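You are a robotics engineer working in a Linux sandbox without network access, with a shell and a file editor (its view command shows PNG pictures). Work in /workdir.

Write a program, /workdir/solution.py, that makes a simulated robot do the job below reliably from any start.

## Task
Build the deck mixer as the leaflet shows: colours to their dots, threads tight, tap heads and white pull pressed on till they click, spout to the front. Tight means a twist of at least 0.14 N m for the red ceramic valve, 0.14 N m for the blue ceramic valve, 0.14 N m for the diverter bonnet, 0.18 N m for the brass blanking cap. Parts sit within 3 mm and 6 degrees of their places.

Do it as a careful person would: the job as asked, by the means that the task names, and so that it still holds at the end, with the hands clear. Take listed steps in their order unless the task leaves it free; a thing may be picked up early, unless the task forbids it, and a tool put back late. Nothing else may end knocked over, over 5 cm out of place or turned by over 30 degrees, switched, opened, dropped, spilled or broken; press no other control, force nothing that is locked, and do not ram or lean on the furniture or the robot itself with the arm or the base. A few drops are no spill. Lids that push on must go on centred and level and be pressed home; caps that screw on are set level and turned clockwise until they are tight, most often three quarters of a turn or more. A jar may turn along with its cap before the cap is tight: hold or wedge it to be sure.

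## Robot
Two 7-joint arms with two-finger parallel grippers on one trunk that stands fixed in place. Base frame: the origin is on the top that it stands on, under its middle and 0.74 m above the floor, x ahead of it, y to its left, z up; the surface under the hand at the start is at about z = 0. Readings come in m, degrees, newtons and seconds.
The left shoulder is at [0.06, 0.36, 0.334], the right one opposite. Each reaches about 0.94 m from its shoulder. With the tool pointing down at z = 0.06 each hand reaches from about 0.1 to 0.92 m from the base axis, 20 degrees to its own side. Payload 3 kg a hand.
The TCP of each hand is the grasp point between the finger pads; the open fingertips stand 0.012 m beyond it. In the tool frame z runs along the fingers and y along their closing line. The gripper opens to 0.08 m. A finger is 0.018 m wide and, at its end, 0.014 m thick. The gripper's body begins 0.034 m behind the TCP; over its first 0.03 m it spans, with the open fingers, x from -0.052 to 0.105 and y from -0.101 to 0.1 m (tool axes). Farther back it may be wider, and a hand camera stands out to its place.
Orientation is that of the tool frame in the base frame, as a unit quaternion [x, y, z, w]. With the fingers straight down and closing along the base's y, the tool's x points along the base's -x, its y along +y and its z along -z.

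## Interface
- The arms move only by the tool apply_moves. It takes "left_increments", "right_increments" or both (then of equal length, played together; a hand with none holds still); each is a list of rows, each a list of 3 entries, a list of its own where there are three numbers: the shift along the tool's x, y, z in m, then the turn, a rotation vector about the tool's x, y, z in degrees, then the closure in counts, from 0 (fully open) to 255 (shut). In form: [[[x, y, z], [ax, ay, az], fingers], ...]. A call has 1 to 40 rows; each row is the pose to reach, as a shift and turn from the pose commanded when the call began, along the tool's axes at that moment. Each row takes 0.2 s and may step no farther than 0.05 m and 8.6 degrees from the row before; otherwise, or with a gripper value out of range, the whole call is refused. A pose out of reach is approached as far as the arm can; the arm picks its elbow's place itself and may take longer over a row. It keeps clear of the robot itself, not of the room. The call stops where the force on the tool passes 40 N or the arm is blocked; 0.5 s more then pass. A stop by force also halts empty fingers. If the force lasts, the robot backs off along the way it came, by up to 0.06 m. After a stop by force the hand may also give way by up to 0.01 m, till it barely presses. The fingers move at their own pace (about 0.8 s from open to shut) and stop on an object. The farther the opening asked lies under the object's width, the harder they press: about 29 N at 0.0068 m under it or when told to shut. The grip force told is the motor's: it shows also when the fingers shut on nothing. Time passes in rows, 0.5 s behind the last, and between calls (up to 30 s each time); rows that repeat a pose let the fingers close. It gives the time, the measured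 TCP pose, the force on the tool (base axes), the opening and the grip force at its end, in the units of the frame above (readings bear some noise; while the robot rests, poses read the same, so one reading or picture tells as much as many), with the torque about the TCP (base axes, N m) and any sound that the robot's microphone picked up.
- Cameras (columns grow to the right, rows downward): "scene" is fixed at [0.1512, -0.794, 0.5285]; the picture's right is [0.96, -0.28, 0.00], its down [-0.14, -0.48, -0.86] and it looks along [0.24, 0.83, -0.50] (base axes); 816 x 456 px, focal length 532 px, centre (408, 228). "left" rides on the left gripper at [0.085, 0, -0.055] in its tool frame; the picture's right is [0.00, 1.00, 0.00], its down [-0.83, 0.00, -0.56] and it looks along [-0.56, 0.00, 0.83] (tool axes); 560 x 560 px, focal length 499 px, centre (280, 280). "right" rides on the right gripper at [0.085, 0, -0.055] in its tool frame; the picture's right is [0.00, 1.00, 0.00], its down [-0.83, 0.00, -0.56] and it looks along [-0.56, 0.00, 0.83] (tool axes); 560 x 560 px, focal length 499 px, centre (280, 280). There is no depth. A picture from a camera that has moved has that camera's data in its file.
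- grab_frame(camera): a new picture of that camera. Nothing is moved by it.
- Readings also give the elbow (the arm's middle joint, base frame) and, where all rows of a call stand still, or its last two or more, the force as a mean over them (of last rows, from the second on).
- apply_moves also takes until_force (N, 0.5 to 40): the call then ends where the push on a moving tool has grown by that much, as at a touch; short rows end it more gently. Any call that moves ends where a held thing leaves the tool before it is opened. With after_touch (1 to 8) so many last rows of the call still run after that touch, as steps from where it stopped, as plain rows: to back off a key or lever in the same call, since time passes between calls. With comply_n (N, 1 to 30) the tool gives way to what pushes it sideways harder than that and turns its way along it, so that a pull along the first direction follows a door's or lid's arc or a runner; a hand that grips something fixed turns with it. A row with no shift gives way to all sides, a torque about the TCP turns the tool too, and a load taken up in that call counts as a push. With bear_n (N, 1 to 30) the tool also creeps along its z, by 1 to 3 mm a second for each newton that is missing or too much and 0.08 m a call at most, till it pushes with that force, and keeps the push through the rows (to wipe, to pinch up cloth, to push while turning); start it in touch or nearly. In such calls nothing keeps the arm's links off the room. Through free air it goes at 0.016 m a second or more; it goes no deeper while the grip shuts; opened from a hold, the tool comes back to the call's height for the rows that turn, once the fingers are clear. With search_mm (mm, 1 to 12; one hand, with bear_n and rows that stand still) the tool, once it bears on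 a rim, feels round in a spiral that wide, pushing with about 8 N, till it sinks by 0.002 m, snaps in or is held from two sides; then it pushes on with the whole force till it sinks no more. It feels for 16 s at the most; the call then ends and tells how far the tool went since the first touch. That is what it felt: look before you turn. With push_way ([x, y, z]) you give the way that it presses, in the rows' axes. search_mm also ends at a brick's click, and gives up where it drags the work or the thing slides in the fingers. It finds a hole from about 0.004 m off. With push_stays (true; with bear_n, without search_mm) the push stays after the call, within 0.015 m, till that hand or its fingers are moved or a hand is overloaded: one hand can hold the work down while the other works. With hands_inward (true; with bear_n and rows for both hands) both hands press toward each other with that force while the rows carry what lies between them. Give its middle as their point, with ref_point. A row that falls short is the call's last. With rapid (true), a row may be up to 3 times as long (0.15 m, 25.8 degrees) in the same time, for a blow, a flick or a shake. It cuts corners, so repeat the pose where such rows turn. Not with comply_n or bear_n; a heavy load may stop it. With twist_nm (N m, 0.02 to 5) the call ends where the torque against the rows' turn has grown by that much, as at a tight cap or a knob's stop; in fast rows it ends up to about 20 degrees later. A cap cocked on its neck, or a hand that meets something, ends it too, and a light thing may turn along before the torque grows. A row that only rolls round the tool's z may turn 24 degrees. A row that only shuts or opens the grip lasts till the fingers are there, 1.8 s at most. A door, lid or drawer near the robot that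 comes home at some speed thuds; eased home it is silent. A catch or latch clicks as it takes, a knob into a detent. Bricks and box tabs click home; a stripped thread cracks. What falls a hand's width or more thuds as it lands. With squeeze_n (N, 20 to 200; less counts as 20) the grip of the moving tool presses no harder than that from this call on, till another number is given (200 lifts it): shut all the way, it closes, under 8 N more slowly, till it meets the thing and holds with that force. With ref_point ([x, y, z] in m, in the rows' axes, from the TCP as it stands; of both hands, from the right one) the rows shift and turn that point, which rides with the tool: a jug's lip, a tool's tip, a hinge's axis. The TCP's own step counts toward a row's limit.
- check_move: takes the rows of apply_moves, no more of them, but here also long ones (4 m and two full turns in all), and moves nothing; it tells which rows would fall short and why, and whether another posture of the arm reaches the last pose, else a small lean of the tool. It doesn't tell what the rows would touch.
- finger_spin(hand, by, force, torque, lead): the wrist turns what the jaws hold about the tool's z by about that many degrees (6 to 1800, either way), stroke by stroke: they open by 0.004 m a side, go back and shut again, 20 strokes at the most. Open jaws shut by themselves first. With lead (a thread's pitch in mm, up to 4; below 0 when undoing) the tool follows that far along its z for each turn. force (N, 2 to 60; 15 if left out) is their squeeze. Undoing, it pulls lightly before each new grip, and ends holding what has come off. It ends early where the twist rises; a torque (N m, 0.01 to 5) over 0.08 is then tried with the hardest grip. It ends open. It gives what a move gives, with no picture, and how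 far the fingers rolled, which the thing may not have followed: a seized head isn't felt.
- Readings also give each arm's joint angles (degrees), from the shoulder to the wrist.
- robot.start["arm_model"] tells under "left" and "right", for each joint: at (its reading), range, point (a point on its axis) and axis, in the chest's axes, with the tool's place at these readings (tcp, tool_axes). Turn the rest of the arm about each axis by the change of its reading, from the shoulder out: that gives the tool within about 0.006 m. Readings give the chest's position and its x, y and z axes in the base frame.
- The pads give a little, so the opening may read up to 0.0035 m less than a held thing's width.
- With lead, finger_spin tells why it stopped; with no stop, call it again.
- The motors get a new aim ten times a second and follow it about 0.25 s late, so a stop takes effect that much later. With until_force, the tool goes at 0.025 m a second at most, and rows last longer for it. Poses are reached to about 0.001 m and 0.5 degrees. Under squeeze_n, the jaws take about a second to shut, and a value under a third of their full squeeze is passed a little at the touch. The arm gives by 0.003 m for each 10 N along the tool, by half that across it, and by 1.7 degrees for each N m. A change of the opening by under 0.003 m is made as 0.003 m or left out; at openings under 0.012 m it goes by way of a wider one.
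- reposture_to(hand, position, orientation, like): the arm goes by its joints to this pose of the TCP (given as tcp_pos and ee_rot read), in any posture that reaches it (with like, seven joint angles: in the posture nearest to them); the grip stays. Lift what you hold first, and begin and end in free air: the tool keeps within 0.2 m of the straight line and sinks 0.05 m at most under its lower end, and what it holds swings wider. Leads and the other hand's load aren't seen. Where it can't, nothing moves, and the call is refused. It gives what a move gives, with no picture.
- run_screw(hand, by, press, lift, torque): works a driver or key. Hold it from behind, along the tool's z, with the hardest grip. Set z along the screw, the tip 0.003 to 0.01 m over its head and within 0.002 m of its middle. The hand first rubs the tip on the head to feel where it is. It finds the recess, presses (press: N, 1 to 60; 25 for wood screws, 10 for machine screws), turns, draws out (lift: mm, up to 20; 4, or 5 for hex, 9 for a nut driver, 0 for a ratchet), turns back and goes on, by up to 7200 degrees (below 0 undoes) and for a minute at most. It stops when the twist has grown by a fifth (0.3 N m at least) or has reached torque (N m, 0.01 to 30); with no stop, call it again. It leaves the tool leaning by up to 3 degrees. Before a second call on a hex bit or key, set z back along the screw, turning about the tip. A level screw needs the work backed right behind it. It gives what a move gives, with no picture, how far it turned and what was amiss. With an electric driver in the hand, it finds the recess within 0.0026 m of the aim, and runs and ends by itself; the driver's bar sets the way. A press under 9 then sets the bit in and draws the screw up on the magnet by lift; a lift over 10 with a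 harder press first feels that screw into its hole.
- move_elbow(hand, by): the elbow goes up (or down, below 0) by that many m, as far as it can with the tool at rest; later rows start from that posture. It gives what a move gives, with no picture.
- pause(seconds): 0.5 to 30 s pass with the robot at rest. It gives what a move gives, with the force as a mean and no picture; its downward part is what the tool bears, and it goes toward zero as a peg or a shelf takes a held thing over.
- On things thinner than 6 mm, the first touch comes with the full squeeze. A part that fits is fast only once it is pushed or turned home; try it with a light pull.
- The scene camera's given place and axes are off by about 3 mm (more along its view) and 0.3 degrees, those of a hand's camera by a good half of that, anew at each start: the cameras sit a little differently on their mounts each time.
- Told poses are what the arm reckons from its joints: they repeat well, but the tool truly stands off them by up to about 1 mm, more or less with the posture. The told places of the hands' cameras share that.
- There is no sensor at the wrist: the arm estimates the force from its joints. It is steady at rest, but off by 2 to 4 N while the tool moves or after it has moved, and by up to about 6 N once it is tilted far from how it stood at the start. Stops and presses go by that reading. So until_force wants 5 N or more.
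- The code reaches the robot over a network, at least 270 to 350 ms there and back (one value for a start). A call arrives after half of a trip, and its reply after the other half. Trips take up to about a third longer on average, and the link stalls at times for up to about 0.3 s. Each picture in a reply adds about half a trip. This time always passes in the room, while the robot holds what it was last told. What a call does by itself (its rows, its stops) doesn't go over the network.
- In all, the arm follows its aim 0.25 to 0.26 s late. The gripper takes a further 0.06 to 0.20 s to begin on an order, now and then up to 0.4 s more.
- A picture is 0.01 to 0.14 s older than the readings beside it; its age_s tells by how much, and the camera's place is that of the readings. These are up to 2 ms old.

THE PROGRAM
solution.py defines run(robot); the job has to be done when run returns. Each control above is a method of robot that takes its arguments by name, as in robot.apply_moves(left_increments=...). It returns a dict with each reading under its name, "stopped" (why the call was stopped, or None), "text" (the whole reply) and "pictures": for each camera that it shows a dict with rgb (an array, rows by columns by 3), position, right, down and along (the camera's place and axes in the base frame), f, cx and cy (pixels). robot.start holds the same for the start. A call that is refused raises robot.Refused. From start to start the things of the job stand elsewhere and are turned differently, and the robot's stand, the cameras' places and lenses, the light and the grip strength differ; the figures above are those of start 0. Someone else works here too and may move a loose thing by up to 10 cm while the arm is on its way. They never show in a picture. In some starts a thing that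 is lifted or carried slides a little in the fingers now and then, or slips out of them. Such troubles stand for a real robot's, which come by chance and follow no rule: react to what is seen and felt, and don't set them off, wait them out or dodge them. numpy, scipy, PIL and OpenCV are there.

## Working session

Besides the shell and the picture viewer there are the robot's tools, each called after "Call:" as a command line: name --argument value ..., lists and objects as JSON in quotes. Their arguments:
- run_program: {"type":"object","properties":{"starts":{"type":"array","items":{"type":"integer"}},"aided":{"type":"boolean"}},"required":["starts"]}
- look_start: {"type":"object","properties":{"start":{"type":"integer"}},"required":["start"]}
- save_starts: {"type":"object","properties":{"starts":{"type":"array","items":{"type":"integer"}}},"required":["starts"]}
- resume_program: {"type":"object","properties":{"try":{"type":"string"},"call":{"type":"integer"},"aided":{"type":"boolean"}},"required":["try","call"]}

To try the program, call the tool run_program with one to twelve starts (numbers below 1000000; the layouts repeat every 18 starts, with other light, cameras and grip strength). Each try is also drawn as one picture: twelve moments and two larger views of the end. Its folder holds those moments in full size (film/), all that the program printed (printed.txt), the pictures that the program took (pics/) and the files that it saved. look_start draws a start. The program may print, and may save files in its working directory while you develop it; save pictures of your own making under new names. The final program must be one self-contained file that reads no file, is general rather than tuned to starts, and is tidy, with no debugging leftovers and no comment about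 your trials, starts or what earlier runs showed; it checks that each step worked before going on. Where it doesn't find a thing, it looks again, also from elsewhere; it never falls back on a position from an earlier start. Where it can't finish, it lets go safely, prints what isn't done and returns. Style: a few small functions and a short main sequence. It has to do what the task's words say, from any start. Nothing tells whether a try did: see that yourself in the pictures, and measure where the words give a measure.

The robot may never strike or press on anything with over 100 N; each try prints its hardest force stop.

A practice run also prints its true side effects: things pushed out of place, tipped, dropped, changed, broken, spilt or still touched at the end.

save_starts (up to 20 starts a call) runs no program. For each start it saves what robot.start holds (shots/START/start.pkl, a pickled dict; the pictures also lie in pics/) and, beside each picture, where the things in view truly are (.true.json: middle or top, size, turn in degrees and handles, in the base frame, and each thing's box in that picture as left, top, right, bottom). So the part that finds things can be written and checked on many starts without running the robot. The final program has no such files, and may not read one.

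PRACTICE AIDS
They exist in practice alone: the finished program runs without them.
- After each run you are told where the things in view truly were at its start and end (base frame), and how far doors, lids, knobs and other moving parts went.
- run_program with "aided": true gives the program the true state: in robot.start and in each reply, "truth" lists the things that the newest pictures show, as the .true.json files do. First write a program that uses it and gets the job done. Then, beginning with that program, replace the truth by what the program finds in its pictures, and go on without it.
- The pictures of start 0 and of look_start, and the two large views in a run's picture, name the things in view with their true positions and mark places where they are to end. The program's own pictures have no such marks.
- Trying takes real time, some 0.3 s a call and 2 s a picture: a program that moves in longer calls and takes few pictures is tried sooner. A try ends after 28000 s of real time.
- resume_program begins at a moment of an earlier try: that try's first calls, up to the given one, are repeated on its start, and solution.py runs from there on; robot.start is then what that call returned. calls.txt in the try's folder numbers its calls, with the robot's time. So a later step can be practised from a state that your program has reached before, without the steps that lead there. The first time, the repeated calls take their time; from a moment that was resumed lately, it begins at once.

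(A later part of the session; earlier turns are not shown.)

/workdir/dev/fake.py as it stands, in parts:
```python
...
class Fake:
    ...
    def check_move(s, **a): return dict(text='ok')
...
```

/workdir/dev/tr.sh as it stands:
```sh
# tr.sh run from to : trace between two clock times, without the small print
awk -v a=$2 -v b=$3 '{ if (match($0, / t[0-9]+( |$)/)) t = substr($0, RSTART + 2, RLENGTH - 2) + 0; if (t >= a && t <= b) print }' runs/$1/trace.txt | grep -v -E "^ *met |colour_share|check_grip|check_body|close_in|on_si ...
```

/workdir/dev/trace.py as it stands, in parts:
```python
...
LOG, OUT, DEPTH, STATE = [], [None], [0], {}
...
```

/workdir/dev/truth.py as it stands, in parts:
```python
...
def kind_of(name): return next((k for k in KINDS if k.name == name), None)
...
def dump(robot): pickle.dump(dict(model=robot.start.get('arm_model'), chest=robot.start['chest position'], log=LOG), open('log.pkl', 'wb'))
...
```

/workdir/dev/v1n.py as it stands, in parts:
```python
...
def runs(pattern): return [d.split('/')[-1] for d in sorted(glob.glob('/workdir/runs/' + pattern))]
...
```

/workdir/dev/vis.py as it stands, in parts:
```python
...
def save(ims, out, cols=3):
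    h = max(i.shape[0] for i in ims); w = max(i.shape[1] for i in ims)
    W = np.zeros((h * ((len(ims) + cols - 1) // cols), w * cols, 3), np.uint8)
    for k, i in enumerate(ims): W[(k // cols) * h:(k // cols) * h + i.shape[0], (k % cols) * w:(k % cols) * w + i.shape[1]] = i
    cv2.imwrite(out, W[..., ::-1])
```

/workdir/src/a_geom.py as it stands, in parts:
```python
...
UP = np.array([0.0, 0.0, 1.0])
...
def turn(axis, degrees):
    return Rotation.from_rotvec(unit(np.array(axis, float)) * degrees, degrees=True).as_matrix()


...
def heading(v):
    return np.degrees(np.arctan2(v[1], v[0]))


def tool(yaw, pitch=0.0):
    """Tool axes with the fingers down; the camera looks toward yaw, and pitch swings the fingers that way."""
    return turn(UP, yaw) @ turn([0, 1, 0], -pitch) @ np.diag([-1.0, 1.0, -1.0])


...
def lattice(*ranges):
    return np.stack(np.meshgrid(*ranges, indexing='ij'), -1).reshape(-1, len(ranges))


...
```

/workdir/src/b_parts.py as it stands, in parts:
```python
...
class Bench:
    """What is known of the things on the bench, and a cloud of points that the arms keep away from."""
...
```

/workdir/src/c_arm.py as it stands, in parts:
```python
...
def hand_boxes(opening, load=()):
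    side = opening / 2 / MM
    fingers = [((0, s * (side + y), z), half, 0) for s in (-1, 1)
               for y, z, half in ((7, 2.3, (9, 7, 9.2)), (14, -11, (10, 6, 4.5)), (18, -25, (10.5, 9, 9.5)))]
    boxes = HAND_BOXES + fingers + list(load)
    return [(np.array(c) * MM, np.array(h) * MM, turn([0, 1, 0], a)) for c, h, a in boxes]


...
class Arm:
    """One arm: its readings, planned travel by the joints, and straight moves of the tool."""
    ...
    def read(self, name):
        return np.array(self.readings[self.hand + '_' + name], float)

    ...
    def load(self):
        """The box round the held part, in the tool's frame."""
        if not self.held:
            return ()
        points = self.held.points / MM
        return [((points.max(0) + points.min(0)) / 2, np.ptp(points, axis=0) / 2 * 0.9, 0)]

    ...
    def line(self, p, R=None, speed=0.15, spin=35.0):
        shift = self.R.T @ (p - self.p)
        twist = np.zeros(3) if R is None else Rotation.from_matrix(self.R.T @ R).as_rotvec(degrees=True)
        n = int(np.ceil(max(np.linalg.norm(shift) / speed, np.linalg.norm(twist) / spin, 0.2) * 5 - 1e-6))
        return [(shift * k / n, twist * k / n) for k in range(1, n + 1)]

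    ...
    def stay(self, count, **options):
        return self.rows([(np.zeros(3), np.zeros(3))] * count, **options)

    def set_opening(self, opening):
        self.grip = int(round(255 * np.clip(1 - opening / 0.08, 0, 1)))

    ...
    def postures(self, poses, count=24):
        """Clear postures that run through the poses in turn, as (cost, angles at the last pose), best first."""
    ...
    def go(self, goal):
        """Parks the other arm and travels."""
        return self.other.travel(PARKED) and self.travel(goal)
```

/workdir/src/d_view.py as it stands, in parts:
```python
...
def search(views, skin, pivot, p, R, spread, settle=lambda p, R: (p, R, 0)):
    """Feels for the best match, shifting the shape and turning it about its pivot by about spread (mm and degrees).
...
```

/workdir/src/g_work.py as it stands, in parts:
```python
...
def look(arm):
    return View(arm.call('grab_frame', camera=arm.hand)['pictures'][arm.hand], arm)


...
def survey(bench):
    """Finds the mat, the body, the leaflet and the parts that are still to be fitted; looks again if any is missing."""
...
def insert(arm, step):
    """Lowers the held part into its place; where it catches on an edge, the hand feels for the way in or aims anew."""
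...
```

```bash
cd /workdir; sh dev/tr.sh 029_start132 0 70 200 | head -22;  sh dev/tr.sh 029_start132 380 700 200 | grep -A12 "carry_out 3"; grep -h -E "left the tool|not in the fingers" runs/02*/trace.txt | grep -v "TROUBLE stopped" | cut -c1-200
```

```text
carry_out 0 black seat seal@(0, 100) t0
 take_stock black seat seal@(0, 100) t0
 survey t0
 t1 r {} [651.3 -27.8 360.3] yaw -0.0 F [ 0.2 -0.3 0.3] Tz -0.01 w 0.0799 g 0.1 head pan, tilt: [-1.1, 65.7]
 t4 r {} [460.2 -27.2 359.6] yaw -0.0 F [0.7 0.4 2.2] Tz 0.06 w 0.0799 g 0.1 head pan, tilt: [-1.1, 65.7]
 t6 r repos {} [ 561.3 -169.1 744.3] yaw -5.7 F [-1.3 -0.3 1.2] Tz -0.13 w 0.0799 g 0.1 head pan, tilt: [-1.1, 65.7]
 t9 r repos {} [ 340.6 -358.9 1080.5] yaw -0.0 F [-2.3 2. 1.4] Tz -0.15 w 0.0799 g 0.0 head pan, tilt: [-1.1, 65.7]
 t11 l {} [514.7 430.8 360.2] yaw -0.0 F [-0.4 1.4 -2.8] Tz -0.01 w 0.0799 g 0.0 head pan, tilt: [-1.1, 65.7]
 t12 l {} [459.7 431.6 359.5] yaw -0.0 F [ 2.1 -0.6 -2.2] Tz -0.08 w 0.0799 g 0.0 head pan, tilt: [-1.1, 65.7]
 t14 l repos {} [398.3 450.1 336.9] yaw 0.1 F [ 1.4 0. -2.9] Tz -0.03 w 0.0799 g 0.1 head pan, tilt: [-1.1, 65.7]
 t16 l {} [398.5 450. 336.9] yaw 0.1 F [ 1.4 0. -3. ] Tz -0.02 w 0.0799 g 0.0 head pan, tilt: [-1.1, 65.7]
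 t17 l {} [398.4 449.9 336.9] yaw 0.2 F [ 0.4 0.5 -2.7] Tz -0.09 w 0.0799 g 0.1 head pan, tilt: [-1.1, 65.7]
 t20 l {} [396.7 309.9 337.3] yaw -0.3 F [ 1. -1.1 -4.4] Tz -0.06 w 0.0799 g 0.0 head pan, tilt: [-1.1, 65.7]
 t22 l {} [398.9 170.1 337.7] yaw 0.3 F [ 1.5 0.6 -2.9] Tz 0.0 w 0.0799 g 0.0 head pan, tilt: [-1.1, 65.7]
 t25 l {} [397.4 29.9 336.9] yaw -0.0 F [ 1.8 1. -2.6] Tz 0.04 w 0.0799 g 0.0 head pan, tilt: [-1.1, 65.7]
 t28 l {} [352.9 30.4 320.3] yaw -0.2 F [ 0.5 -1. -3.6] Tz -0.07 w 0.0799 g 0.1 head pan, tilt: [-1.1, 65.7]
 t31 l {} [352.3 170.1 318.6] yaw -0.2 F [ 0.6 -0.6 -3.2] Tz -0.13 w 0.0799 g 0.0 head pan, tilt: [-1.1, 65.7]
 t34 l {} [352.5 309.7 320.4] yaw 0.2 F [ 0.4 -2.4 -2.4] Tz -0.21 w 0.0799 g 0.0 head pan, tilt: [-1.1, 65.7]
 t36 l {} [352.1 449.9 320.1] yaw 0.1 F [-0.4 -0.3 -3.1] Tz -0.15 w 0.0799 g 0.2 head pan, tilt: [-1.1, 65.7]
 t39 l repos {} [537.7 424.4 646. ] yaw 0.7 F [ 1.6 0.2 -3.6] Tz -0.08 w 0.0799 g 0.0 head pan, tilt: [-1.1, 65.7]
 t42 l repos {} [ 340.8 359.7 1080.3] yaw -0.9 F [ 1.3 -1.6 0.8] Tz 0.15 w 0.0799 g 0.1 head pan, tilt: [-1.1, 65.7]
 t45 r repos {} [ 541.3 -199. 705.3] yaw -1.6 F [-1.1 0.8 0.8] Tz -0.12 w 0.0799 g 0.1 head pan, tilt: [-1.1, 65.7]
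carry_out 3 blue ceramic valve@(0, -100) t531
 place blue ceramic valve@(0, -100) t531
 fetch blue ceramic valve@(0, -100) t531
 fitting_costs -> {'left': 1.0, 'right': 24.7097}
 take <blue ceramic valve foot [194. 375. 20.] mid [178.5 358.8 21.1] tilt 87.3 hd -134> {'left': 1.0, 'right': 24.7097} t531
 reach -> None
 reach -> None
 !! take TROUBLE no arm has a clear way to the blue ceramic valve
 !! fetch TROUBLE no arm has a clear way to the blue ceramic valve
 !! place TROUBLE no arm has a clear way to the blue ceramic valve
 free_hands t531
 t563 l {} [ 340.4 359.5 1080.2] yaw 0.9 F [ 1.4 -1.5 -3.3] Tz 0.24 w 0.0372 g 0.0 head pan, tilt: [-1.1, 65.7]
 t565 r {} [249.8 154.2 126.3] yaw 96.0 F [0.9 0.6 1.3] Tz 0.02 w 0.0447 g 0.0 head pan, tilt: [-1.1, 65.7]
          t620 l apply {'twist_nm': 0.3} [ 285.4 -141.7   68. ] yaw -2.8 F [-3.4  0.8  0.8] Tz -0.15 w 0.0 g 25.5 stopped in row 6 (left hand): the held thing left the tool; the commanded pose is now 
            t692 l apply {} [381.8 102.3 101.8] yaw -74.9 F [-1.3 -0.3 -0.4] Tz 0.03 w 0.0 g 18.8 stopped in row 5 (left hand): the held thing left the tool; the commanded pose is now the measured one
            t1438 l apply {} [345.3 104.3  98.9] yaw -0.0 F [-1.1  1.  -2.8] Tz -0.18 w 0.0341 g 0.1 stopped in row 5 (left hand): the held thing left the tool; the commanded pose is now the measured 
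            t1751 r apply {} [ 413.3 -522.3   93.5] yaw -45.0 F [-0.5 -0.2  0.2] Tz -0.08 w 0.0298 g 0.1 stopped in row 5 (right hand): the held thing left the tool; the commanded pose is now the meas
            t1296 l repos {} [418.6  87.1 108.9] yaw -6.7 F [-1.7  0.2  2.1] Tz -0.02 w 0.0 g 25.2 stopped (left hand): the held thing left the tool; the commanded pose is now the measured one stops s
            t2102 l apply {} [ 253.2 -364.6   64.3] yaw 165.1 F [-0.7  1.2 -0.3] Tz -0.13 w 0.0141 g 0.0 stopped in row 5 (left hand): the held thing left the tool; the commanded pose is now the measu
            t1233 r repos {} [288.   22.3 139.8] yaw 9.2 F [-0.5 -0.3 -0.9] Tz -0.05 w 0.0 g 17.4 stopped (right hand): the held thing left the tool; the commanded pose is now the measured one 
              t1802 r repos {} [ 370.5 -559.2  192.9] yaw -57.5 F [ 0.3 -0.3 -0.9] Tz 0.11 w 0.0267 g 0.1 stopped (right hand): the held thing left the tool; the commanded pose is now the measured one
```

View /workdir/runs/029_start132/film.png

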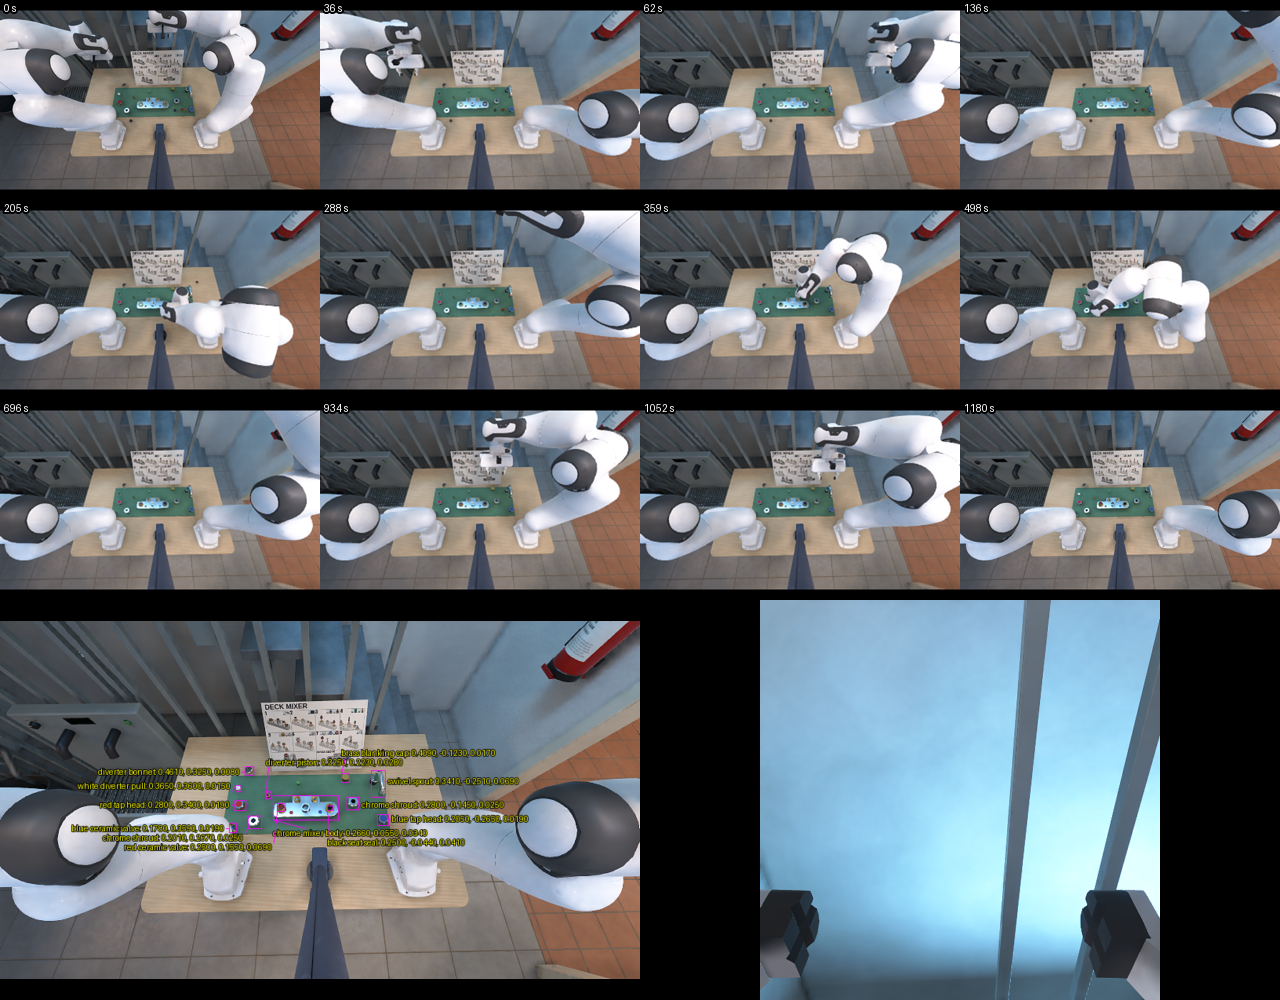

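```bash
cd /workdir; ls dev | tr '\n' ' '; ls runs | tr '\n' ' '; cat dev/build.sh; grep -l "fall short" runs/*/printed.txt; grep -h "fall short" runs/*/printed.txt | cut -c1-400 | sort | uniq -c | sort -rn | head -12
```

```text
aid.py build.sh c1.py c2.py cal.pkl data.py dry.sh e1.py e10.py e11.py e12.py e13.py e14.py e15.py e16.py e17.py e2.py e3.py e4.py e5.py e6.py e7.py e8.py e9.py fake.py job0.py kin0.py lib0.py looks.txt lst.py m1.py m2.py margins.py mont.py o1.py o10.py o2.py o3.py o4.py o5.py o6.py o7.py o8.py o9.py old r1.py s1.py s1.sh s10.py s2.py s3.py s4.py s5.py s6.py s7.py s8.py s9.py samples.pkl screws.sh t0.pkl t1.pkl t10.pkl t11.pkl t12.pkl t13.pkl t14.pkl t15.pkl t16.pkl t17.pkl t2.pkl t3.pkl t4.pkl t5.pkl t6.pkl t7.pkl t8.pkl t9.pkl teyes.py tr.sh trace.py truth.py two.sh v0.py v1.py v1n.py v2.py vis.py 002_start12 003_start0 004_start0 005_start12 006_start8 007_start8 008_start12 008_start3 009_start10 010_start10 011_start10 012_start8 013_start8 014_start8 015_start8 016_start8 017_start0 018_start14 019_start14 020_start10 021_start10 022_start10 023_start26 023_start8 024_start26 024_start44 024_start62 024_start8 024_start80 024_start98 025_start108 025_start109 025_start110 025_start111 025_start112 025_start113 025_start115 025_start117 025_start119 025_start121 025_start123 025_start125 026_start109 027_start126 027_start127 027_start128 027_start129 028_start126 028_start127 028_start128 028_start129 029_start130 029_start131 029_start132 029_start133 029_start134 029_start135 029_start136 029_start137 029_start138 029_start139 029_start140 029_start141 # usage: build.sh [dev]   -> solution.py (with dev logging when an argument is given)
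cd /workdir && python3 - "$@" <<'PY'
import sys
text = ''.join(open('src/' + f + '.py').read() for f in 'a_geom b_parts c_arm d_view e_find f_plan g_work'.split())
text = text.replace('#LOOKS\n', open('dev/looks.txt').read())
for extra in sys.argv[1:]:
    text += '\n' + open('dev/' + extra + '.py').read()
open('solution.py', 'w').write(text)
PY
python3 -c "import solution" && wc -l solution.py
runs/005_start12/printed.txt
runs/018_start14/printed.txt
      1 {'stopped': None, 'text': 'right hand would fall short: row 1 (row 1: joint 2, 4 at its end (1 is at the shoulder); short by 0.138 m and 0.0 degrees; another posture of the arm reaches the last pose)', 'right hand would fall short': 'row 1 (row 1: joint 2, 4 at its end (1 is at the shoulder); short by 0.138 m and 0.0 degrees; another posture of the arm reaches the last pose)', 'pictures': {}}
      1 {'stopped': None, 'text': "right hand would fall short: row 1 (row 1: the arm would meet the robot's body; short by 0.208 m and 0.0 degrees; no clear posture reaches the last pose from here)", 'right hand would fall short': "row 1 (row 1: the arm would meet the robot's body; short by 0.208 m and 0.0 degrees; no clear posture reaches the last pose from here)", 'pictures': {}}
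      1 R (0.255, -0.415, 0.028) 180 0 right hand would fall short: row 1 (row 1: joint 4, 7 at its end (1 is at the shoulder); short by 0.054 m and 31.0 degrees; another posture of the arm reaches the last pose) 0.5
      1 R (0.255, -0.415, 0.028) 0 0 right hand would fall short: row 1 (row 1: the arm would meet the robot's body; short by 0.004 m and 0.0 degrees; no clear posture reaches the last pose from here; it does with the tool turned by [-11.0, 11.0, 0.0] degrees about the base axes) 0.4
      1 R (0.205, -0.365, 0.028) 30 -30 right hand would fall short: row 1 (row 1: the arm would meet the robot's body; short by 0.015 m and 2.0 degrees; no clear posture reaches the last pose from here; it does with the tool turned by [-7.0, 13.0, 0.0] degrees about the base axes) 0.3
      1 R (0.205, -0.365, 0.028) 180 0 right hand would fall short: row 1 (row 1: joint 4 at its end (1 is at the shoulder); short by 0.113 m and 58.0 degrees; no clear posture reaches the last pose from here; it does with the tool turned by [0.0, 15.0, 0.0] degrees about the base axes) 0.5
      1 R (0.205, -0.365, 0.028) 0 0 right hand would fall short: row 1 (row 1: joint 4 at its end (1 is at the shoulder); short by 0.113 m and 0.0 degrees; no clear posture reaches the last pose from here) 0.4
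      1 R (0.205, -0.365, 0.028) -150 15 right hand would fall short: row 1 (row 1: the arm would meet the robot's body; short by 0.079 m and 34.0 degrees; another posture of the arm reaches the last pose) 0.4
      1 R (0.205, -0.295, 0.04) 30 -30 right hand would fall short: row 1 (row 1: the arm would meet the robot's body; short by 0.008 m and 1.0 degrees; no clear posture reaches the last pose from here; it does with the tool turned by [-13.0, 5.0, 5.0] degrees about the base axes) 0.3
      1 R (0.205, -0.295, 0.04) 180 0 right hand would fall short: row 1 (row 1: joint 4 at its end (1 is at the shoulder); short by 0.112 m and 57.0 degrees; another posture of the arm reaches the last pose) 0.4
      1 R (0.205, -0.295, 0.04) 0 0 right hand would fall short: row 1 (row 1: joint 4 at its end (1 is at the shoulder); short by 0.112 m and 0.0 degrees; no clear posture reaches the last pose from here) 0.3
      1 R (0.205, -0.295, 0.04) -150 15 right hand would fall short: row 1 (row 1: joint 4 at its end (1 is at the shoulder); short by 0.058 m and 25.0 degrees; another posture of the arm reaches the last pose) 0.3
```

```bash
cd /workdir; cat dev/truth.py; cat dev/data.py; cat dev/vis.py; cat dev/two.sh
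```

```text
import pickle, time
def kind_of(name): return next((k for k in KINDS if k.name == name), None)
def part_from(t, head=None):
    k = kind_of(t['name']); c = np.array(t['centre'])
    if k is SPOUT:
        A = turn(UP, t['yaw'] + 90) @ turn([0, 1, 0], -t['tilt'])
        return Part(k, c + A @ [0.046, 0, -0.0645], A)
    h = t['yaw'] - 90 if head is None else head
    A = turn(UP, h) @ turn([0, 1, 0], t['tilt'] if t['tilt'] > 40 else 0)
    foot = c - A[:, 2] * k.height / 2
    if t['tilt'] == 0: foot[2] = t['foot_top_z'][0]
    return Part(k, foot, A)
def body_from(t):
    A = turn(UP, t['yaw'] + 90); return np.array(t['centre']) * [1, 1, 0] - A @ [0.0165, 0, 0], A
def bench_from(T):
    b = Bench(); seen = set()
    for t in T:
        key = (t['name'], tuple(t.get('centre', ())))
        if key in seen or 'yaw' not in t: continue
        seen.add(key); A = turn(UP, t['yaw'] + 90); c = np.array(t['centre']) * [1, 1, 0]
        if 'body' in t['name']: b.body = body_from(t); b.mat = b.mat or (c + A @ [0.029, 0, 0], A)
        elif 'leaflet' in t['name']: b.leaflet = (c - A @ [0.0935, 0, 0], A)
        elif kind_of(t['name']):
            b.loose.append(part_from(t))
            if 'spout' in t['name']: b.holder = b.loose[-1].foot
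    b.update(); return b
def make_arms(robot, bench):
    readings = dict(robot.start)
    L, R = (Arm(robot, h, readings, bench) for h in ('left', 'right'))
    L.other, R.other = R, L
    return L, R
LOG = []
def grab(arm, tag, **more):
    rep = arm.call('grab_frame', camera=arm.hand)
    P = dict(rep['pictures'][arm.hand]); rgb = P.pop('rgb')
    LOG.append(dict(tag=tag, P=P, hand=arm.hand, p=arm.p, R=arm.R, opening=arm.opening, q={a.hand: a.q for a in (arm, arm.other)}, truth=rep.get('truth'), **more))
    return rep
def dump(robot): pickle.dump(dict(model=robot.start.get('arm_model'), chest=robot.start['chest position'], log=LOG), open('log.pkl', 'wb'))
import signal, sys
def _alarm(*a): raise SystemExit('watchdog')
def watchdog(seconds):
    signal.signal(signal.SIGALRM, _alarm); signal.alarm(seconds)
import pickle, glob, cv2, numpy as np, json
def load_run(d):
    D = pickle.load(open(f'/workdir/runs/{d}/log.pkl', 'rb')); files = sorted(f for f in glob.glob(f'/workdir/runs/{d}/pics/*.png') if '/000_' not in f)
    files.sort(key=lambda f: int(f.split('/')[-1].split('_')[0]))
    assert len(files) == len(D['log']), (len(files), len(D['log']))
    for e, f in zip(D['log'], files): e['file'] = f; e['run'] = d
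    return D
def pic(e):
    return dict(e['P'], rgb=cv2.imread(e['file'])[..., ::-1].copy())
STARTS = (108, 109, 110, 111, 112, 113, 115, 117, 119, 121, 123, 125)
RUNS = ['025_start%d' % s for s in STARTS]
import numpy as np, cv2, pickle, json
def proj(P, X):
    d = np.asarray(X, float) - P['position']
    z = d @ P['along']
    return np.stack([P['cx'] + P['f'] * (d @ P['right']) / z, P['cy'] + P['f'] * (d @ P['down']) / z], -1)
def load(png):
    P = {k: np.array(v) if isinstance(v, list) else v for k, v in json.load(open(png[:-4] + '.json')).items()}
    P['rgb'] = cv2.imread(png)[..., ::-1].copy(); return P
def rect(P, O, U, V, ur, vr, res=0.0005, grid=0.01):
    """picture rectified on the plane O + u U + v V (v upward)"""
    u = np.arange(ur[0], ur[1], res); v = np.arange(vr[1], vr[0], -res)
    X = O + u[None, :, None] * np.array(U) + v[:, None, None] * np.array(V)
    m = proj(P, X).astype(np.float32) - 0.5
    im = cv2.remap(P['rgb'], m[..., 0], m[..., 1], cv2.INTER_CUBIC)
    ov = im.copy()
    if grid:
        for g in np.arange(np.ceil(ur[0] / grid), ur[1] / grid):
            x = int(round((g * grid - ur[0]) / res)); cv2.line(ov, (x, 0), (x, len(v)), (255, 0, 255) if g % 5 == 0 else (255, 255, 0), 1)
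        for g in np.arange(np.ceil(vr[0] / grid), vr[1] / grid):
            y = int(round((vr[1] - g * grid) / res)); cv2.line(ov, (0, y), (len(u), y), (255, 0, 255) if g % 5 == 0 else (255, 255, 0), 1)
        im = cv2.addWeighted(im, 0.7, ov, 0.3, 0)
        for g in np.arange(np.ceil(ur[0] / grid / 5), ur[1] / grid / 5):
            cv2.putText(im, '%g' % (g * 5 * grid * 1000), (int((g * 5 * grid - ur[0]) / res), 12), 0, 0.4, (255, 255, 0))
        for g in np.arange(np.ceil(vr[0] / grid / 5), vr[1] / grid / 5):
            cv2.putText(im, '%g' % (g * 5 * grid * 1000), (0, int((vr[1] - g * 5 * grid) / res)), 0, 0.4, (255, 255, 0))
    return im
def save(ims, out, cols=3):
    h = max(i.shape[0] for i in ims); w = max(i.shape[1] for i in ims)
    W = np.zeros((h * ((len(ims) + cols - 1) // cols), w * cols, 3), np.uint8)
    for k, i in enumerate(ims): W[(k // cols) * h:(k // cols) * h + i.shape[0], (k % cols) * w:(k % cols) * w + i.shape[1]] = i
    cv2.imwrite(out, W[..., ::-1])
cd /workdir; export OMP_NUM_THREADS=1 OPENBLAS_NUM_THREADS=1; f=$1; shift; (timeout 570 python3 dev/$f 0 "$@" > /tmp/f1.txt 2>&1 & timeout 570 python3 dev/$f 1 "$@" > /tmp/f2.txt 2>&1; wait); cat /tmp/f1.txt /tmp/f2.txt
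```

```bash
cd /workdir; cp -r src dev/old/src_029; cat > dev/p1.py <<'EOF'
def run(robot):
    bench, readings = Bench(), dict(robot.start)
    bench.arms = L, Rt = [Arm(robot, hand, readings, bench) for hand in ('left', 'right')]
    for arm in bench.arms:
        high = arm.p * [1, 1, 0] + UP * 0.36
        arm.way_out = [(high, arm.R), (np.minimum(high, [0.46, 1, 1]), arm.R)]
    survey(bench)
    out = []
    def probe(arm, base, R, z, bearing, opening):
        d = turn(UP, bearing)[:, 0]
        start = base + d * 0.26 + UP * 0.17
        ps = arm.postures([(start, R)])
        if not ps or not arm.go(ps[0][1]): print('no posture'); return
        arm.set_opening(opening); arm.stay(3)
        poses = [(base + d * 0.24 + UP * z, R), (base + d * 0.02 + UP * z, R)]
        rows = [[s.tolist(), t.tolist(), arm.grip] for s, t in (arm.line(*pose)[-1] for pose in poses)]
        text = robot.check_move(**{arm.hand + '_increments': rows})['text']
        out.append((R, z, bearing, opening, text, arm.q)); return text
    base = np.array([0.06, 0.36, 0])
    for bearing, yaw, lean, z, opening in [(0, 0, 0, .025, .04), (0, 0, 15, .025, .04), (0, 0, 30, .025, .04), (0, 0, 45, .025, .04), (0, 0, 30, .025, .08), (0, 45, 30, .025, .05), (0, 90, 30, .025, .04), (0, 90, 45, .025, .08),
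                                  (0, 135, 30, .025, .04), (0, 180, 30, .025, .04), (0, 180, 0, .025, .04), (0, 0, 0, .1, .04), (0, 0, 45, .1, .04), (-45, 0, 0, .025, .04), (-45, 0, 40, .025, .04), (-90, 0, 0, .025, .04), (-90, 0, 40, .025, .04), (40, 0, 30, .025, .04)]:
        R = turn(UP, bearing) @ turn([0, 1, 0], lean) @ tool(yaw)
        print(bearing, yaw, lean, z, opening, probe(Rt, base, R, z, bearing, opening))
    for p, R in [((0.14, 0.05, 0.16), tool(90, 45)), ((0.30, 0.36, 0.2), tool(180, 10)), ((0.2, 0.1, 0.3), tool(110, 10))]:
        ps = Rt.postures([(np.array(p), R)])
        if ps and Rt.go(ps[0][1]): Rt.set_opening(0.08); Rt.stay(4); look(Rt); print('looked', p)
    pickle.dump(out, open('probe.pkl', 'wb'))
    pickle.dump(dict(model=robot.start.get('arm_model'), chest=robot.start['chest position'], log=LOG), open('log.pkl', 'wb'))
EOF
sh dev/build.sh trace p1
```

```text
1831 solution.py
```

Call:
run_program --starts '[132]' --aided true

```text
start 132: the program ran to its end; ended at 185 s after 102 calls; force stops 0; side effects: none; picture: runs/030_start132/film.png
truly, at the start (base frame, m): chrome mixer body middle [0.266, 0.055, 0.034], turned -90.0 degrees; black seat seal middle [0.123, 0.235, 0.005], turned 73.0 degrees; chrome shroud middle [0.201, 0.267, 0.025], turned 179.0 degrees; black seat seal middle [0.205, -0.13, 0.011], turned -90.0 degrees; chrome shroud middle [0.28, -0.145, 0.025], turned -90.0 degrees; diverter piston middle [0.325, 0.223, 0.028], turned -15.0 degrees; swivel spout middle [0.341, -0.25, 0.068], turned -90.0 degrees; red ceramic valve middle [0.205, -0.195, 0.029], turned -90.0 degrees; red tap head middle [0.28, 0.34, 0.019], turned -90.0 degrees; blue ceramic valve middle [0.178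, 0.359, 0.019], turned -45.0 degrees; blue tap head middle [0.205, -0.265, 0.019], turned -90.0 degrees; diverter bonnet middle [0.461, 0.325, 0.008], turned 75.0 degrees; white diverter pull middle [0.365, 0.36, 0.015], turned -90.0 degrees; brass blanking cap middle [0.409, -0.123, 0.017], turned -27.0 degrees; mixer leaflet middle [0.557, 0.008, 0.133], turned -89.0 degrees
truly, at the end (base frame, m): chrome mixer body middle [0.266, 0.055, 0.034], turned -90.0 degrees; black seat seal middle [0.123, 0.235, 0.005], turned 73.0 degrees; chrome shroud middle [0.201, 0.267, 0.025], turned 179.0 degrees; black seat seal middle [0.205, -0.13, 0.011], turned -90.0 degrees; chrome shroud middle [0.28, -0.145, 0.025], turned -90.0 degrees; diverter piston middle [0.325, 0.223, 0.028], turned -15.0 degrees; red ceramic valve middle [0.205, -0.195, 0.029], turned -90.0 degrees; red tap head middle [0.28, 0.34, 0.019], turned -90.0 degrees; blue ceramic valve middle [0.178, 0.359, 0.019], turned -45.0 degrees; blue tap head middle [0.205, -0.265, 0.019], turned -90.0 degrees; diverter bonnet middle [0.461, 0.325, 0.008], turned 75.0 degrees; white diverter pull middle [0.365, 0.36, 0.015], turned -90.0 degrees; green parts board middle [0.295, 0.055, 0.015], turned -90.0 degrees; mixer leaflet middle [0.557, 0.008, 0.133], turned -89.0 degrees
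0 0 0 0.025 0.04 right hand would fall short: row 2 (row 2: the arm would meet the robot's body; short by 0.191 m and 0.0 degrees; no clear posture reaches the last pose from here)
0 0 15 0.025 0.04 right hand would fall short: row 2 (row 2: the arm would meet the robot's body; short by 0.17 m and 0.0 degrees; no clear posture reaches the last pose from here)
no posture
0 0 30 0.025 0.04 None
no posture
0 0 45 0.025 0.04 None
no posture
0 0 30 0.025 0.08 None
no posture
0 45 30 0.025 0.05 None
no posture
0 90 30 0.025 0.04 None
no posture
0 90 45 0.025 0.08 None
no posture
0 135 30 0.025 0.04 None
no posture
0 180 30 0.025 0.04 None
0 180 0 0.025 0.04 right hand would fall short: row 2 (row 2: the arm would meet the other arm; short by 0.135 m and 0.0 degrees; no clear posture reaches the last pose from here)
0 0 0 0.1 0.04 right hand would fall short: row 2 (row 2: the arm would meet the other arm; short by 0.18 m and 0.0 degrees; no clear posture reaches the last pose from here)
no posture
0 0 45 0.1 0.04 None
-45 0 0 0.025 0.04 right hand would fall short: row 2 (row 2: the arm would meet the robot's body; short by 0.194 m and 0.0 degrees; no clear posture reaches the last pose from here)
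-45 0 40 0.025 0.04 right hand would fall short: row 2 (row 2: the arm would meet the robot's body; short by 0.127 m and 0.0 degrees; no clear posture reaches the last pose from here)
no posture
-90 0 0 0.025 0.04 None
no posture
-90 0 40 0.025 0.04 None
no posture
40 0 30 0.025 0.04 None
looked (0.3, 0.36, 0.2)
looked (0.2, 0.1, 0.3)
```

```bash
cd /workdir; cat > dev/p1.py <<'EOF'
def run(robot):
    bench, readings = Bench(), dict(robot.start)
    bench.arms = L, Rt = [Arm(robot, hand, readings, bench) for hand in ('left', 'right')]
    for arm in bench.arms:
        high = arm.p * [1, 1, 0] + UP * 0.36
        arm.way_out = [(high, arm.R), (np.minimum(high, [0.46, 1, 1]), arm.R)]
    out, rnd = [], np.random.default_rng(0)
    base = np.array([0.06, 0.36, 0])
    for arm, yaw0, opening in ((Rt, 0, 0.04), (Rt, 150, 0.04), (Rt, 60, 0.07), (L, 0, 0.04), (L, 170, 0.04)):
        ps = arm.postures([(np.array([0.33, 0.3, 0.3]), tool(yaw0))])
        if not ps or not arm.go(ps[0][1]): print('no posture'); continue
        arm.set_opening(opening); arm.stay(4)
        for k in range(90):
            bearing = rnd.choice([0, 0, -30, -60, -90, 30, 60]); yaw = yaw0 + rnd.uniform(-50, 50) * (k % 3 > 0); lean = rnd.choice([0, 20, 35, 48, 60, 80]); z = rnd.choice([0.02, 0.02, 0.02, 0.06, 0.12])
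            R = turn(UP, bearing) @ turn([0, 1, 0], lean) @ tool(yaw - bearing * (k % 2)); d = turn(UP, bearing)[:, 0]
            poses = [(base + d * 0.3 + UP * 0.2, R), (base + d * 0.3 + UP * z, R), (base + d * 0.02 + UP * z, R)]
            rows = [[s.tolist(), t.tolist(), arm.grip] for s, t in (arm.line(*pose)[-1] for pose in poses)]
            try: text = robot.check_move(**{arm.hand + '_increments': rows})['text']
            except robot.Refused as r: text = 'refused %s' % r
            out.append(dict(hand=arm.hand, R=R, z=z, bearing=bearing, yaw=yaw, lean=lean, opening=opening, text=text, q=arm.q, poses=poses))
    pickle.dump(out, open('probe.pkl', 'wb'))
    pickle.dump(dict(model=robot.start.get('arm_model'), chest=robot.start['chest position'], log=LOG), open('log.pkl', 'wb'))
EOF
sh dev/build.sh trace p1; ls runs/030_start132/pics | tail -4
```

```text
1825 solution.py
119_right.json
119_right.png
123_right.json
123_right.png
```

Call:
run_program --starts '[132]' --aided true

```text
start 132: the program ran to its end; ended at 210 s after 469 calls; force stops 0; side effects: none; picture: runs/031_start132/film.png
truly, at the start (base frame, m): chrome mixer body middle [0.266, 0.055, 0.034], turned -90.0 degrees; black seat seal middle [0.123, 0.235, 0.005], turned 73.0 degrees; chrome shroud middle [0.201, 0.267, 0.025], turned 179.0 degrees; black seat seal middle [0.205, -0.13, 0.011], turned -90.0 degrees; chrome shroud middle [0.28, -0.145, 0.025], turned -90.0 degrees; diverter piston middle [0.325, 0.223, 0.028], turned -15.0 degrees; swivel spout middle [0.341, -0.25, 0.068], turned -90.0 degrees; red ceramic valve middle [0.205, -0.195, 0.029], turned -90.0 degrees; red tap head middle [0.28, 0.34, 0.019], turned -90.0 degrees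; blue ceramic valve middle [0.178, 0.359, 0.019], turned -45.0 degrees; blue tap head middle [0.205, -0.265, 0.019], turned -90.0 degrees; diverter bonnet middle [0.461, 0.325, 0.008], turned 75.0 degrees; white diverter pull middle [0.365, 0.36, 0.015], turned -90.0 degrees; brass blanking cap middle [0.409, -0.123, 0.017], turned -27.0 degrees; mixer leaflet middle [0.557, 0.008, 0.133], turned -89.0 degrees
truly, at the end (base frame, m): chrome mixer body middle [0.266, 0.055, 0.034], turned -90.0 degrees; black seat seal middle [0.123, 0.235, 0.005], turned 73.0 degrees; chrome shroud middle [0.201, 0.267, 0.025], turned 179.0 degrees; black seat seal middle [0.205, -0.13, 0.011], turned -90.0 degrees; chrome shroud middle [0.28, -0.145, 0.025], turned -90.0 degrees; diverter piston middle [0.325, 0.223, 0.028], turned -15.0 degrees; swivel spout middle [0.341, -0.25, 0.068], turned -90.0 degrees; red ceramic valve middle [0.205, -0.195, 0.029], turned -90.0 degrees; red tap head middle [0.28, 0.34, 0.019], turned -90.0 degrees; blue ceramic valve middle [0.178, 0.359, 0.019], turned -45.0 degrees; blue tap head middle [0.205, -0.265, 0.019], turned -90.0 degrees; diverter bonnet middle [0.461, 0.325, 0.008], turned 75.0 degrees; white diverter pull middle [0.365, 0.36, 0.015], turned -90.0 degrees; brass blanking cap middle [0.409, -0.123, 0.017], turned -27.0 degrees; green parts board middle [0.295, 0.055, 0.015], turned -90.0 degrees; mixer leaflet middle [0.557, 0.008, 0.133], turned -89.0 degrees
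```

```bash
cd /workdir; cat > dev/s1.py <<'EOF'
exec(open('/workdir/dev/v1n.py').read())
import re, pickle
out = pickle.load(open('runs/031_start132/probe.pkl', 'rb'))
base = np.array([0.06, 0.36, 0]); rows = []
for o in out:
    m = re.search(r'row 3: ([^;]*); short by ([\d.]+) m and ([\d.]+)', o['text'])
    if not m or 'row 2' in o['text'] or 'row 1' in o['text'] or 'meet' not in m[1]: continue
    d = turn(UP, o['bearing'])[:, 0]; dist = 0.02 + float(m[2]); p = base + d * dist + UP * o['z']
    # nearest box corner cloud
    best = []
    for i, (c, h, A) in enumerate(hand_boxes(o['opening'])):
        pts = p + (c + (lattice(*[np.linspace(-1, 1, 9)] * 3) * h) @ A.T) @ o['R'].T
        r = np.linalg.norm(pts[:, :2] - base[:2], axis=1); j = r.argmin(); best.append((r[j], i, pts[j, 2], heading(pts[j] - base)))
    r, i, z, b = min(best)
    rows.append((o['hand'], o['bearing'], o['lean'], round(heading(-o['R'][:, 0] * [1,1,0] + 1e-9)), o['z'], round(dist * 1000), float(m[3]), m[1][18:], 'r %.0f box %d z %.0f b %.0f' % (r * 1000, i, z * 1000, b)))
print(len(out), len(rows))
for r in sorted(rows, key=lambda r: (r[0], r[1], r[4], r[2])): print(*r)
EOF
python3 dev/s1.py > /tmp/o.txt; grep -c . /tmp/o.txt; grep right /tmp/o.txt | cut -c7- | head -120
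```

```text
183
-90 48 -172 0.12 138 0.0  the robot's body r 93 box 0 z 221 b -89
-60 0 0 0.02 194 0.0  the robot's body r 87 box 2 z 178 b -53
-60 0 38 0.02 208 0.0  the robot's body r 101 box 1 z 132 b -50
-60 20 45 0.02 183 0.0  the robot's body r 96 box 0 z 88 b -64
-60 20 152 0.02 141 0.0  the robot's body r 102 box 3 z 81 b -64
-60 20 88 0.02 141 0.0  the robot's body r 102 box 3 z 81 b -56
-60 20 126 0.02 141 0.0  the robot's body r 105 box 3 z 80 b -54
-60 20 126 0.02 141 0.0  the robot's body r 105 box 3 z 80 b -54
-60 20 2 0.02 172 0.0  the robot's body r 95 box 0 z 86 b -40
-60 35 -14 0.02 128 0.0  the other arm r 99 box 4 z 106 b -90
-60 35 -69 0.02 156 0.0  the robot's body r 103 box 4 z 114 b -62
-60 35 55 0.02 151 0.0  the robot's body r 94 box 0 z 105 b -80
-60 35 -14 0.02 138 0.0  the robot's body r 105 box 9 z 33 b -42
-60 35 5 0.02 151 0.0  the robot's body r 94 box 0 z 105 b -40
-60 35 -6 0.02 144 0.0  the robot's body r 103 box 0 z 100 b -29
-60 48 -6 0.02 132 0.0  the robot's body r 105 box 9 z 34 b -50
-60 48 99 0.02 113 0.0  the robot's body r 97 box 9 z 22 b -70
-60 48 161 0.02 126 0.0  the robot's body r 104 box 6 z 31 b -46
-60 48 95 0.02 116 0.0  the robot's body r 99 box 9 z 24 b -72
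-60 48 101 0.02 112 0.0  the robot's body r 96 box 9 z 22 b -70
-60 60 71 0.02 126 0.0  the robot's body r 107 box 9 z 36 b -74
-60 60 169 0.02 126 0.0  the robot's body r 107 box 6 z 36 b -46
-60 60 14 0.02 138 0.0  the robot's body r 106 box 9 z 55 b -51
-60 80 47 0.02 122 0.0  the robot's body r 108 box 9 z 36 b -67
-60 80 108 0.02 96 0.0  the robot's body r 85 box 9 z 28 b -73
-60 0 0 0.06 194 0.0  the robot's body r 87 box 2 z 218 b -53
-60 0 -178 0.06 199 0.0  the robot's body r 91 box 2 z 218 b -57
-60 0 29 0.06 210 0.0  the robot's body r 105 box 1 z 172 b -59
-60 35 64 0.06 154 0.0  the other arm r 108 box 0 z 141 b -87
-60 35 55 0.06 154 0.0  the other arm r 97 box 0 z 145 b -80
-60 48 41 0.06 148 0.0  the robot's body r 103 box 0 z 161 b -64
-60 48 60 0.06 140 0.0  the robot's body r 106 box 9 z 84 b -74
-60 60 39 0.06 134 0.0  the robot's body r 106 box 9 z 85 b -61
-60 35 -60 0.12 118 0.0  the robot's body r 66 box 4 z 213 b -60
-60 35 -60 0.12 118 0.0  the robot's body r 66 box 4 z 213 b -60
-60 48 -33 0.12 124 0.0  the robot's body r 96 box 4 z 222 b -70
-60 80 47 0.12 121 0.0  the robot's body r 107 box 9 z 136 b -67
-30 0 -68 0.02 217 0.0  the other arm r 131 box 4 z 90 b -5
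-30 0 141 0.02 160 0.0  the robot's body r 104 box 3 z 102 b -37
-30 0 120 0.02 159 0.0  the robot's body r 93 box 2 z 178 b -56
-30 20 41 0.02 179 0.0  the robot's body r 94 box 0 z 88 b -20
-30 20 60 0.02 185 0.0  the robot's body r 100 box 0 z 87 b -30
-30 35 13 0.02 134 0.0  the robot's body r 101 box 4 z 107 b -57
-30 48 -30 0.02 132 0.0  the robot's body r 103 box 4 z 122 b -30
-30 48 143 0.02 107 0.0  the robot's body r 93 box 9 z 20 b -42
-30 48 75 0.02 140 0.0  the robot's body r 98 box 0 z 120 b -41
-30 48 75 0.02 147 0.0  the robot's body r 104 box 0 z 120 b -40
-30 48 88 0.02 141 0.0  the robot's body r 106 box 9 z 45 b -43
-30 60 154 0.02 100 0.0  the robot's body r 87 box 6 z 23 b -17
-30 80 53 0.02 122 0.0  the robot's body r 105 box 9 z 62 b -18
-30 80 54 0.02 124 0.0  the robot's body r 106 box 9 z 64 b -21
-30 0 33 0.06 195 0.0  the other arm r 87 box 2 z 218 b -27
-30 20 -32 0.06 180 0.0  the robot's body r 99 box 4 z 164 b -31
-30 35 60 0.06 163 0.0  the robot's body r 98 box 0 z 147 b -30
-30 48 113 0.06 128 0.0  the robot's body r 107 box 9 z 70 b -44
-30 60 -74 0.06 124 0.0  the robot's body r 106 box 6 z 74 b -44
-30 80 -30 0.06 116 0.0  the robot's body r 105 box 6 z 67 b -41
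-30 80 69 0.06 122 0.0  the robot's body r 106 box 9 z 94 b -41
-30 20 2 0.12 137 0.0  the robot's body r 75 box 4 z 211 b -61
-30 20 -30 0.12 142 0.0  the other arm r 61 box 4 z 224 b -30
-30 35 3 0.12 128 0.0  the other arm r 85 box 4 z 211 b -51
-30 48 150 0.12 119 0.0  the robot's body r 106 box 9 z 119 b -41
-30 48 60 0.12 147 0.0  the robot's body r 103 box 0 z 219 b -30
-30 60 44 0.12 135 0.0  the robot's body r 103 box 9 z 155 b -21
-30 80 53 0.12 121 0.0  the robot's body r 104 box 9 z 163 b -19
0 0 0 0.02 211 0.0  the robot's body r 100 box 4 z 90 b 0
0 0 17 0.06 208 0.0  the robot's body r 98 box 4 z 130 b -10
0 0 74 0.06 207 0.0  the other arm r 98 box 1 z 172 b -0
0 0 24 0.06 215 0.0  the other arm r 111 box 4 z 130 b -16
0 0 36 0.12 172 0.0  the other arm r 90 box 4 z 190 b -36
0 0 61 0.12 172 0.0  the other arm r 65 box 2 z 278 b 8
```

```bash
cd /workdir; python3 - <<'EOF'
import sys; sys.path.insert(0,'dev'); import vis, numpy as np
ims=[vis.load(f'runs/030_start132/pics/{n}_right.png') for n in (119,123)]
print([ (i['position'], i['along']) for i in ims])
vis.save([i['rgb'] for i in ims], '/tmp/a.png', 2)
EOF
```

```text
[(array([0.3941, 0.3605, 0.2394]), array([-0.6977, -0.001 , -0.7163])), (array([0.2325, 0.0123, 0.3399]), array([-0.2352,  0.6556, -0.7176]))]
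```

View /tmp/a.png

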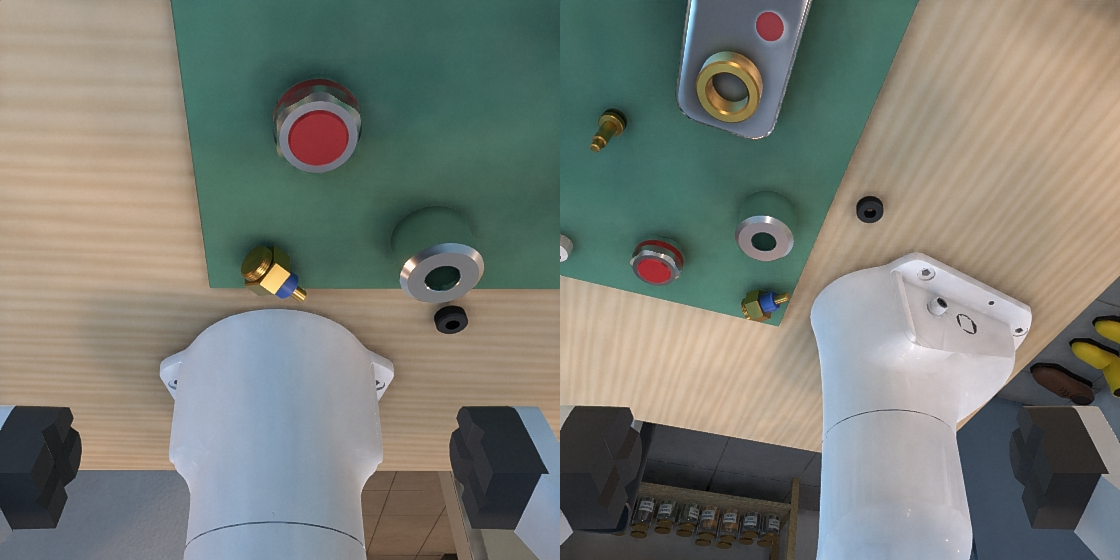

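```bash
cd /workdir; cat > dev/s1.py <<'EOF'
exec(open('/workdir/dev/v1n.py').read())
import pickle, collections
by = collections.defaultdict(list)
for r in runs('025*') + runs('028*') + runs('029*'):
    try: D = pickle.load(open(f'/workdir/runs/{r}/log.pkl', 'rb'))
    except Exception as e: print(r, e); continue
    T = {}
    for e in D['log'][:16]:
        for t in e['truth'] or []:
            if 'yaw' in t: T[(t['name'], tuple(np.round(np.array(t['centre'][:2]) / 0.01).astype(int)))] = t
    by[int(r.split('start')[1]) % 18].append((r, list(T.values())))
full = {}
for k in sorted(by):
    for r, T in by[k]:
        b = next(t for t in T if 'body' in t['name']); parts = [t for t in T if kind_of(t['name'])]
        close = sorted((min(np.linalg.norm(np.array(t['centre'][:2]) - (0.06, s)) for s in (0.36, -0.36)), t['name'], t['centre'][:2], t['tilt']) for t in parts)
        print(k, r, 'body', b['centre'][:2], len(parts), [(round(c[0], 3), c[1], c[3]) for c in close if c[0] < 0.175], 'lying', [t['name'] for t in parts if t['tilt'] > 40])
        full[k] = T
pickle.dump(full, open('dev/full.pkl', 'wb'))
EOF
python3 dev/s1.py
```

```text
0 025_start108 body [0.313, -0.037] 14 [(np.float64(0.17), 'blue ceramic valve', 90)] lying ['blue ceramic valve']
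0 028_start126 body [0.313, -0.037] 14 [(np.float64(0.17), 'blue ceramic valve', 90)] lying ['blue ceramic valve']
1 025_start109 body [0.323, -0.082] 14 [] lying ['blue ceramic valve']
1 028_start127 body [0.323, -0.082] 14 [] lying ['blue ceramic valve']
2 025_start110 body [0.314, -0.093] 14 [] lying ['red ceramic valve', 'blue ceramic valve']
2 028_start128 body [0.314, -0.093] 14 [] lying ['red ceramic valve', 'blue ceramic valve']
3 025_start111 body [0.317, -0.195] 14 [] lying ['red ceramic valve', 'blue ceramic valve']
3 028_start129 body [0.316, -0.195] 14 [] lying ['red ceramic valve', 'blue ceramic valve']
4 025_start112 body [0.267, -0.045] 14 [(np.float64(0.136), 'blue ceramic valve', 90), (np.float64(0.145), 'blue tap head', 0)] lying ['red ceramic valve', 'blue ceramic valve']
4 029_start130 body [0.266, -0.045] 14 [(np.float64(0.136), 'blue ceramic valve', 90), (np.float64(0.145), 'blue tap head', 0)] lying ['red ceramic valve', 'blue ceramic valve']
5 025_start113 body [0.316, 0.005] 14 [(np.float64(0.136), 'blue ceramic valve', 102)] lying ['red ceramic valve', 'blue ceramic valve']
5 029_start131 body [0.316, 0.005] 14 [(np.float64(0.136), 'blue ceramic valve', 102)] lying ['red ceramic valve', 'blue ceramic valve']
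6 029_start132 body [0.266, 0.055] 14 [(np.float64(0.118), 'blue ceramic valve', 90), (np.float64(0.14), 'black seat seal', 0), (np.float64(0.169), 'chrome shroud', 0), (np.float64(0.173), 'blue tap head', 0)] lying ['blue ceramic valve']
7 025_start115 body [0.316, -0.045] 14 [] lying ['red ceramic valve', 'blue ceramic valve']
7 029_start133 body [0.316, -0.045] 14 [] lying ['red ceramic valve', 'blue ceramic valve']
8 029_start134 body [0.316, -0.095] 14 [] lying []
9 025_start117 body [0.317, -0.195] 14 [] lying ['red ceramic valve', 'blue ceramic valve']
9 029_start135 body [0.317, -0.195] 14 [] lying ['red ceramic valve', 'blue ceramic valve']
10 029_start136 body [0.317, -0.095] 14 [] lying []
11 025_start119 body [0.317, -0.145] 15 [] lying ['red ceramic valve', 'blue ceramic valve']
11 029_start137 body [0.316, -0.145] 14 [] lying ['red ceramic valve', 'blue ceramic valve']
12 029_start138 body [0.267, -0.045] 14 [(np.float64(0.145), 'blue tap head', 0), (np.float64(0.149), 'blue ceramic valve', 90), (np.float64(0.159), 'red ceramic valve', 0)] lying ['blue ceramic valve']
13 025_start121 body [0.317, -0.195] 14 [] lying ['red ceramic valve', 'blue ceramic valve']
13 029_start139 body [0.317, -0.195] 14 [] lying ['red ceramic valve', 'blue ceramic valve']
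14 029_start140 body [0.316, 0.105] 14 [(np.float64(0.156), 'chrome shroud', 10)] lying ['blue ceramic valve']
15 025_start123 body [0.304, -0.104] 14 [] lying ['blue ceramic valve']
15 029_start141 body [0.304, -0.104] 14 [] lying ['blue ceramic valve']
17 025_start125 body [0.307, -0.106] 14 [] lying ['black seat seal', 'diverter piston', 'green check valve', 'blue ceramic valve']
```

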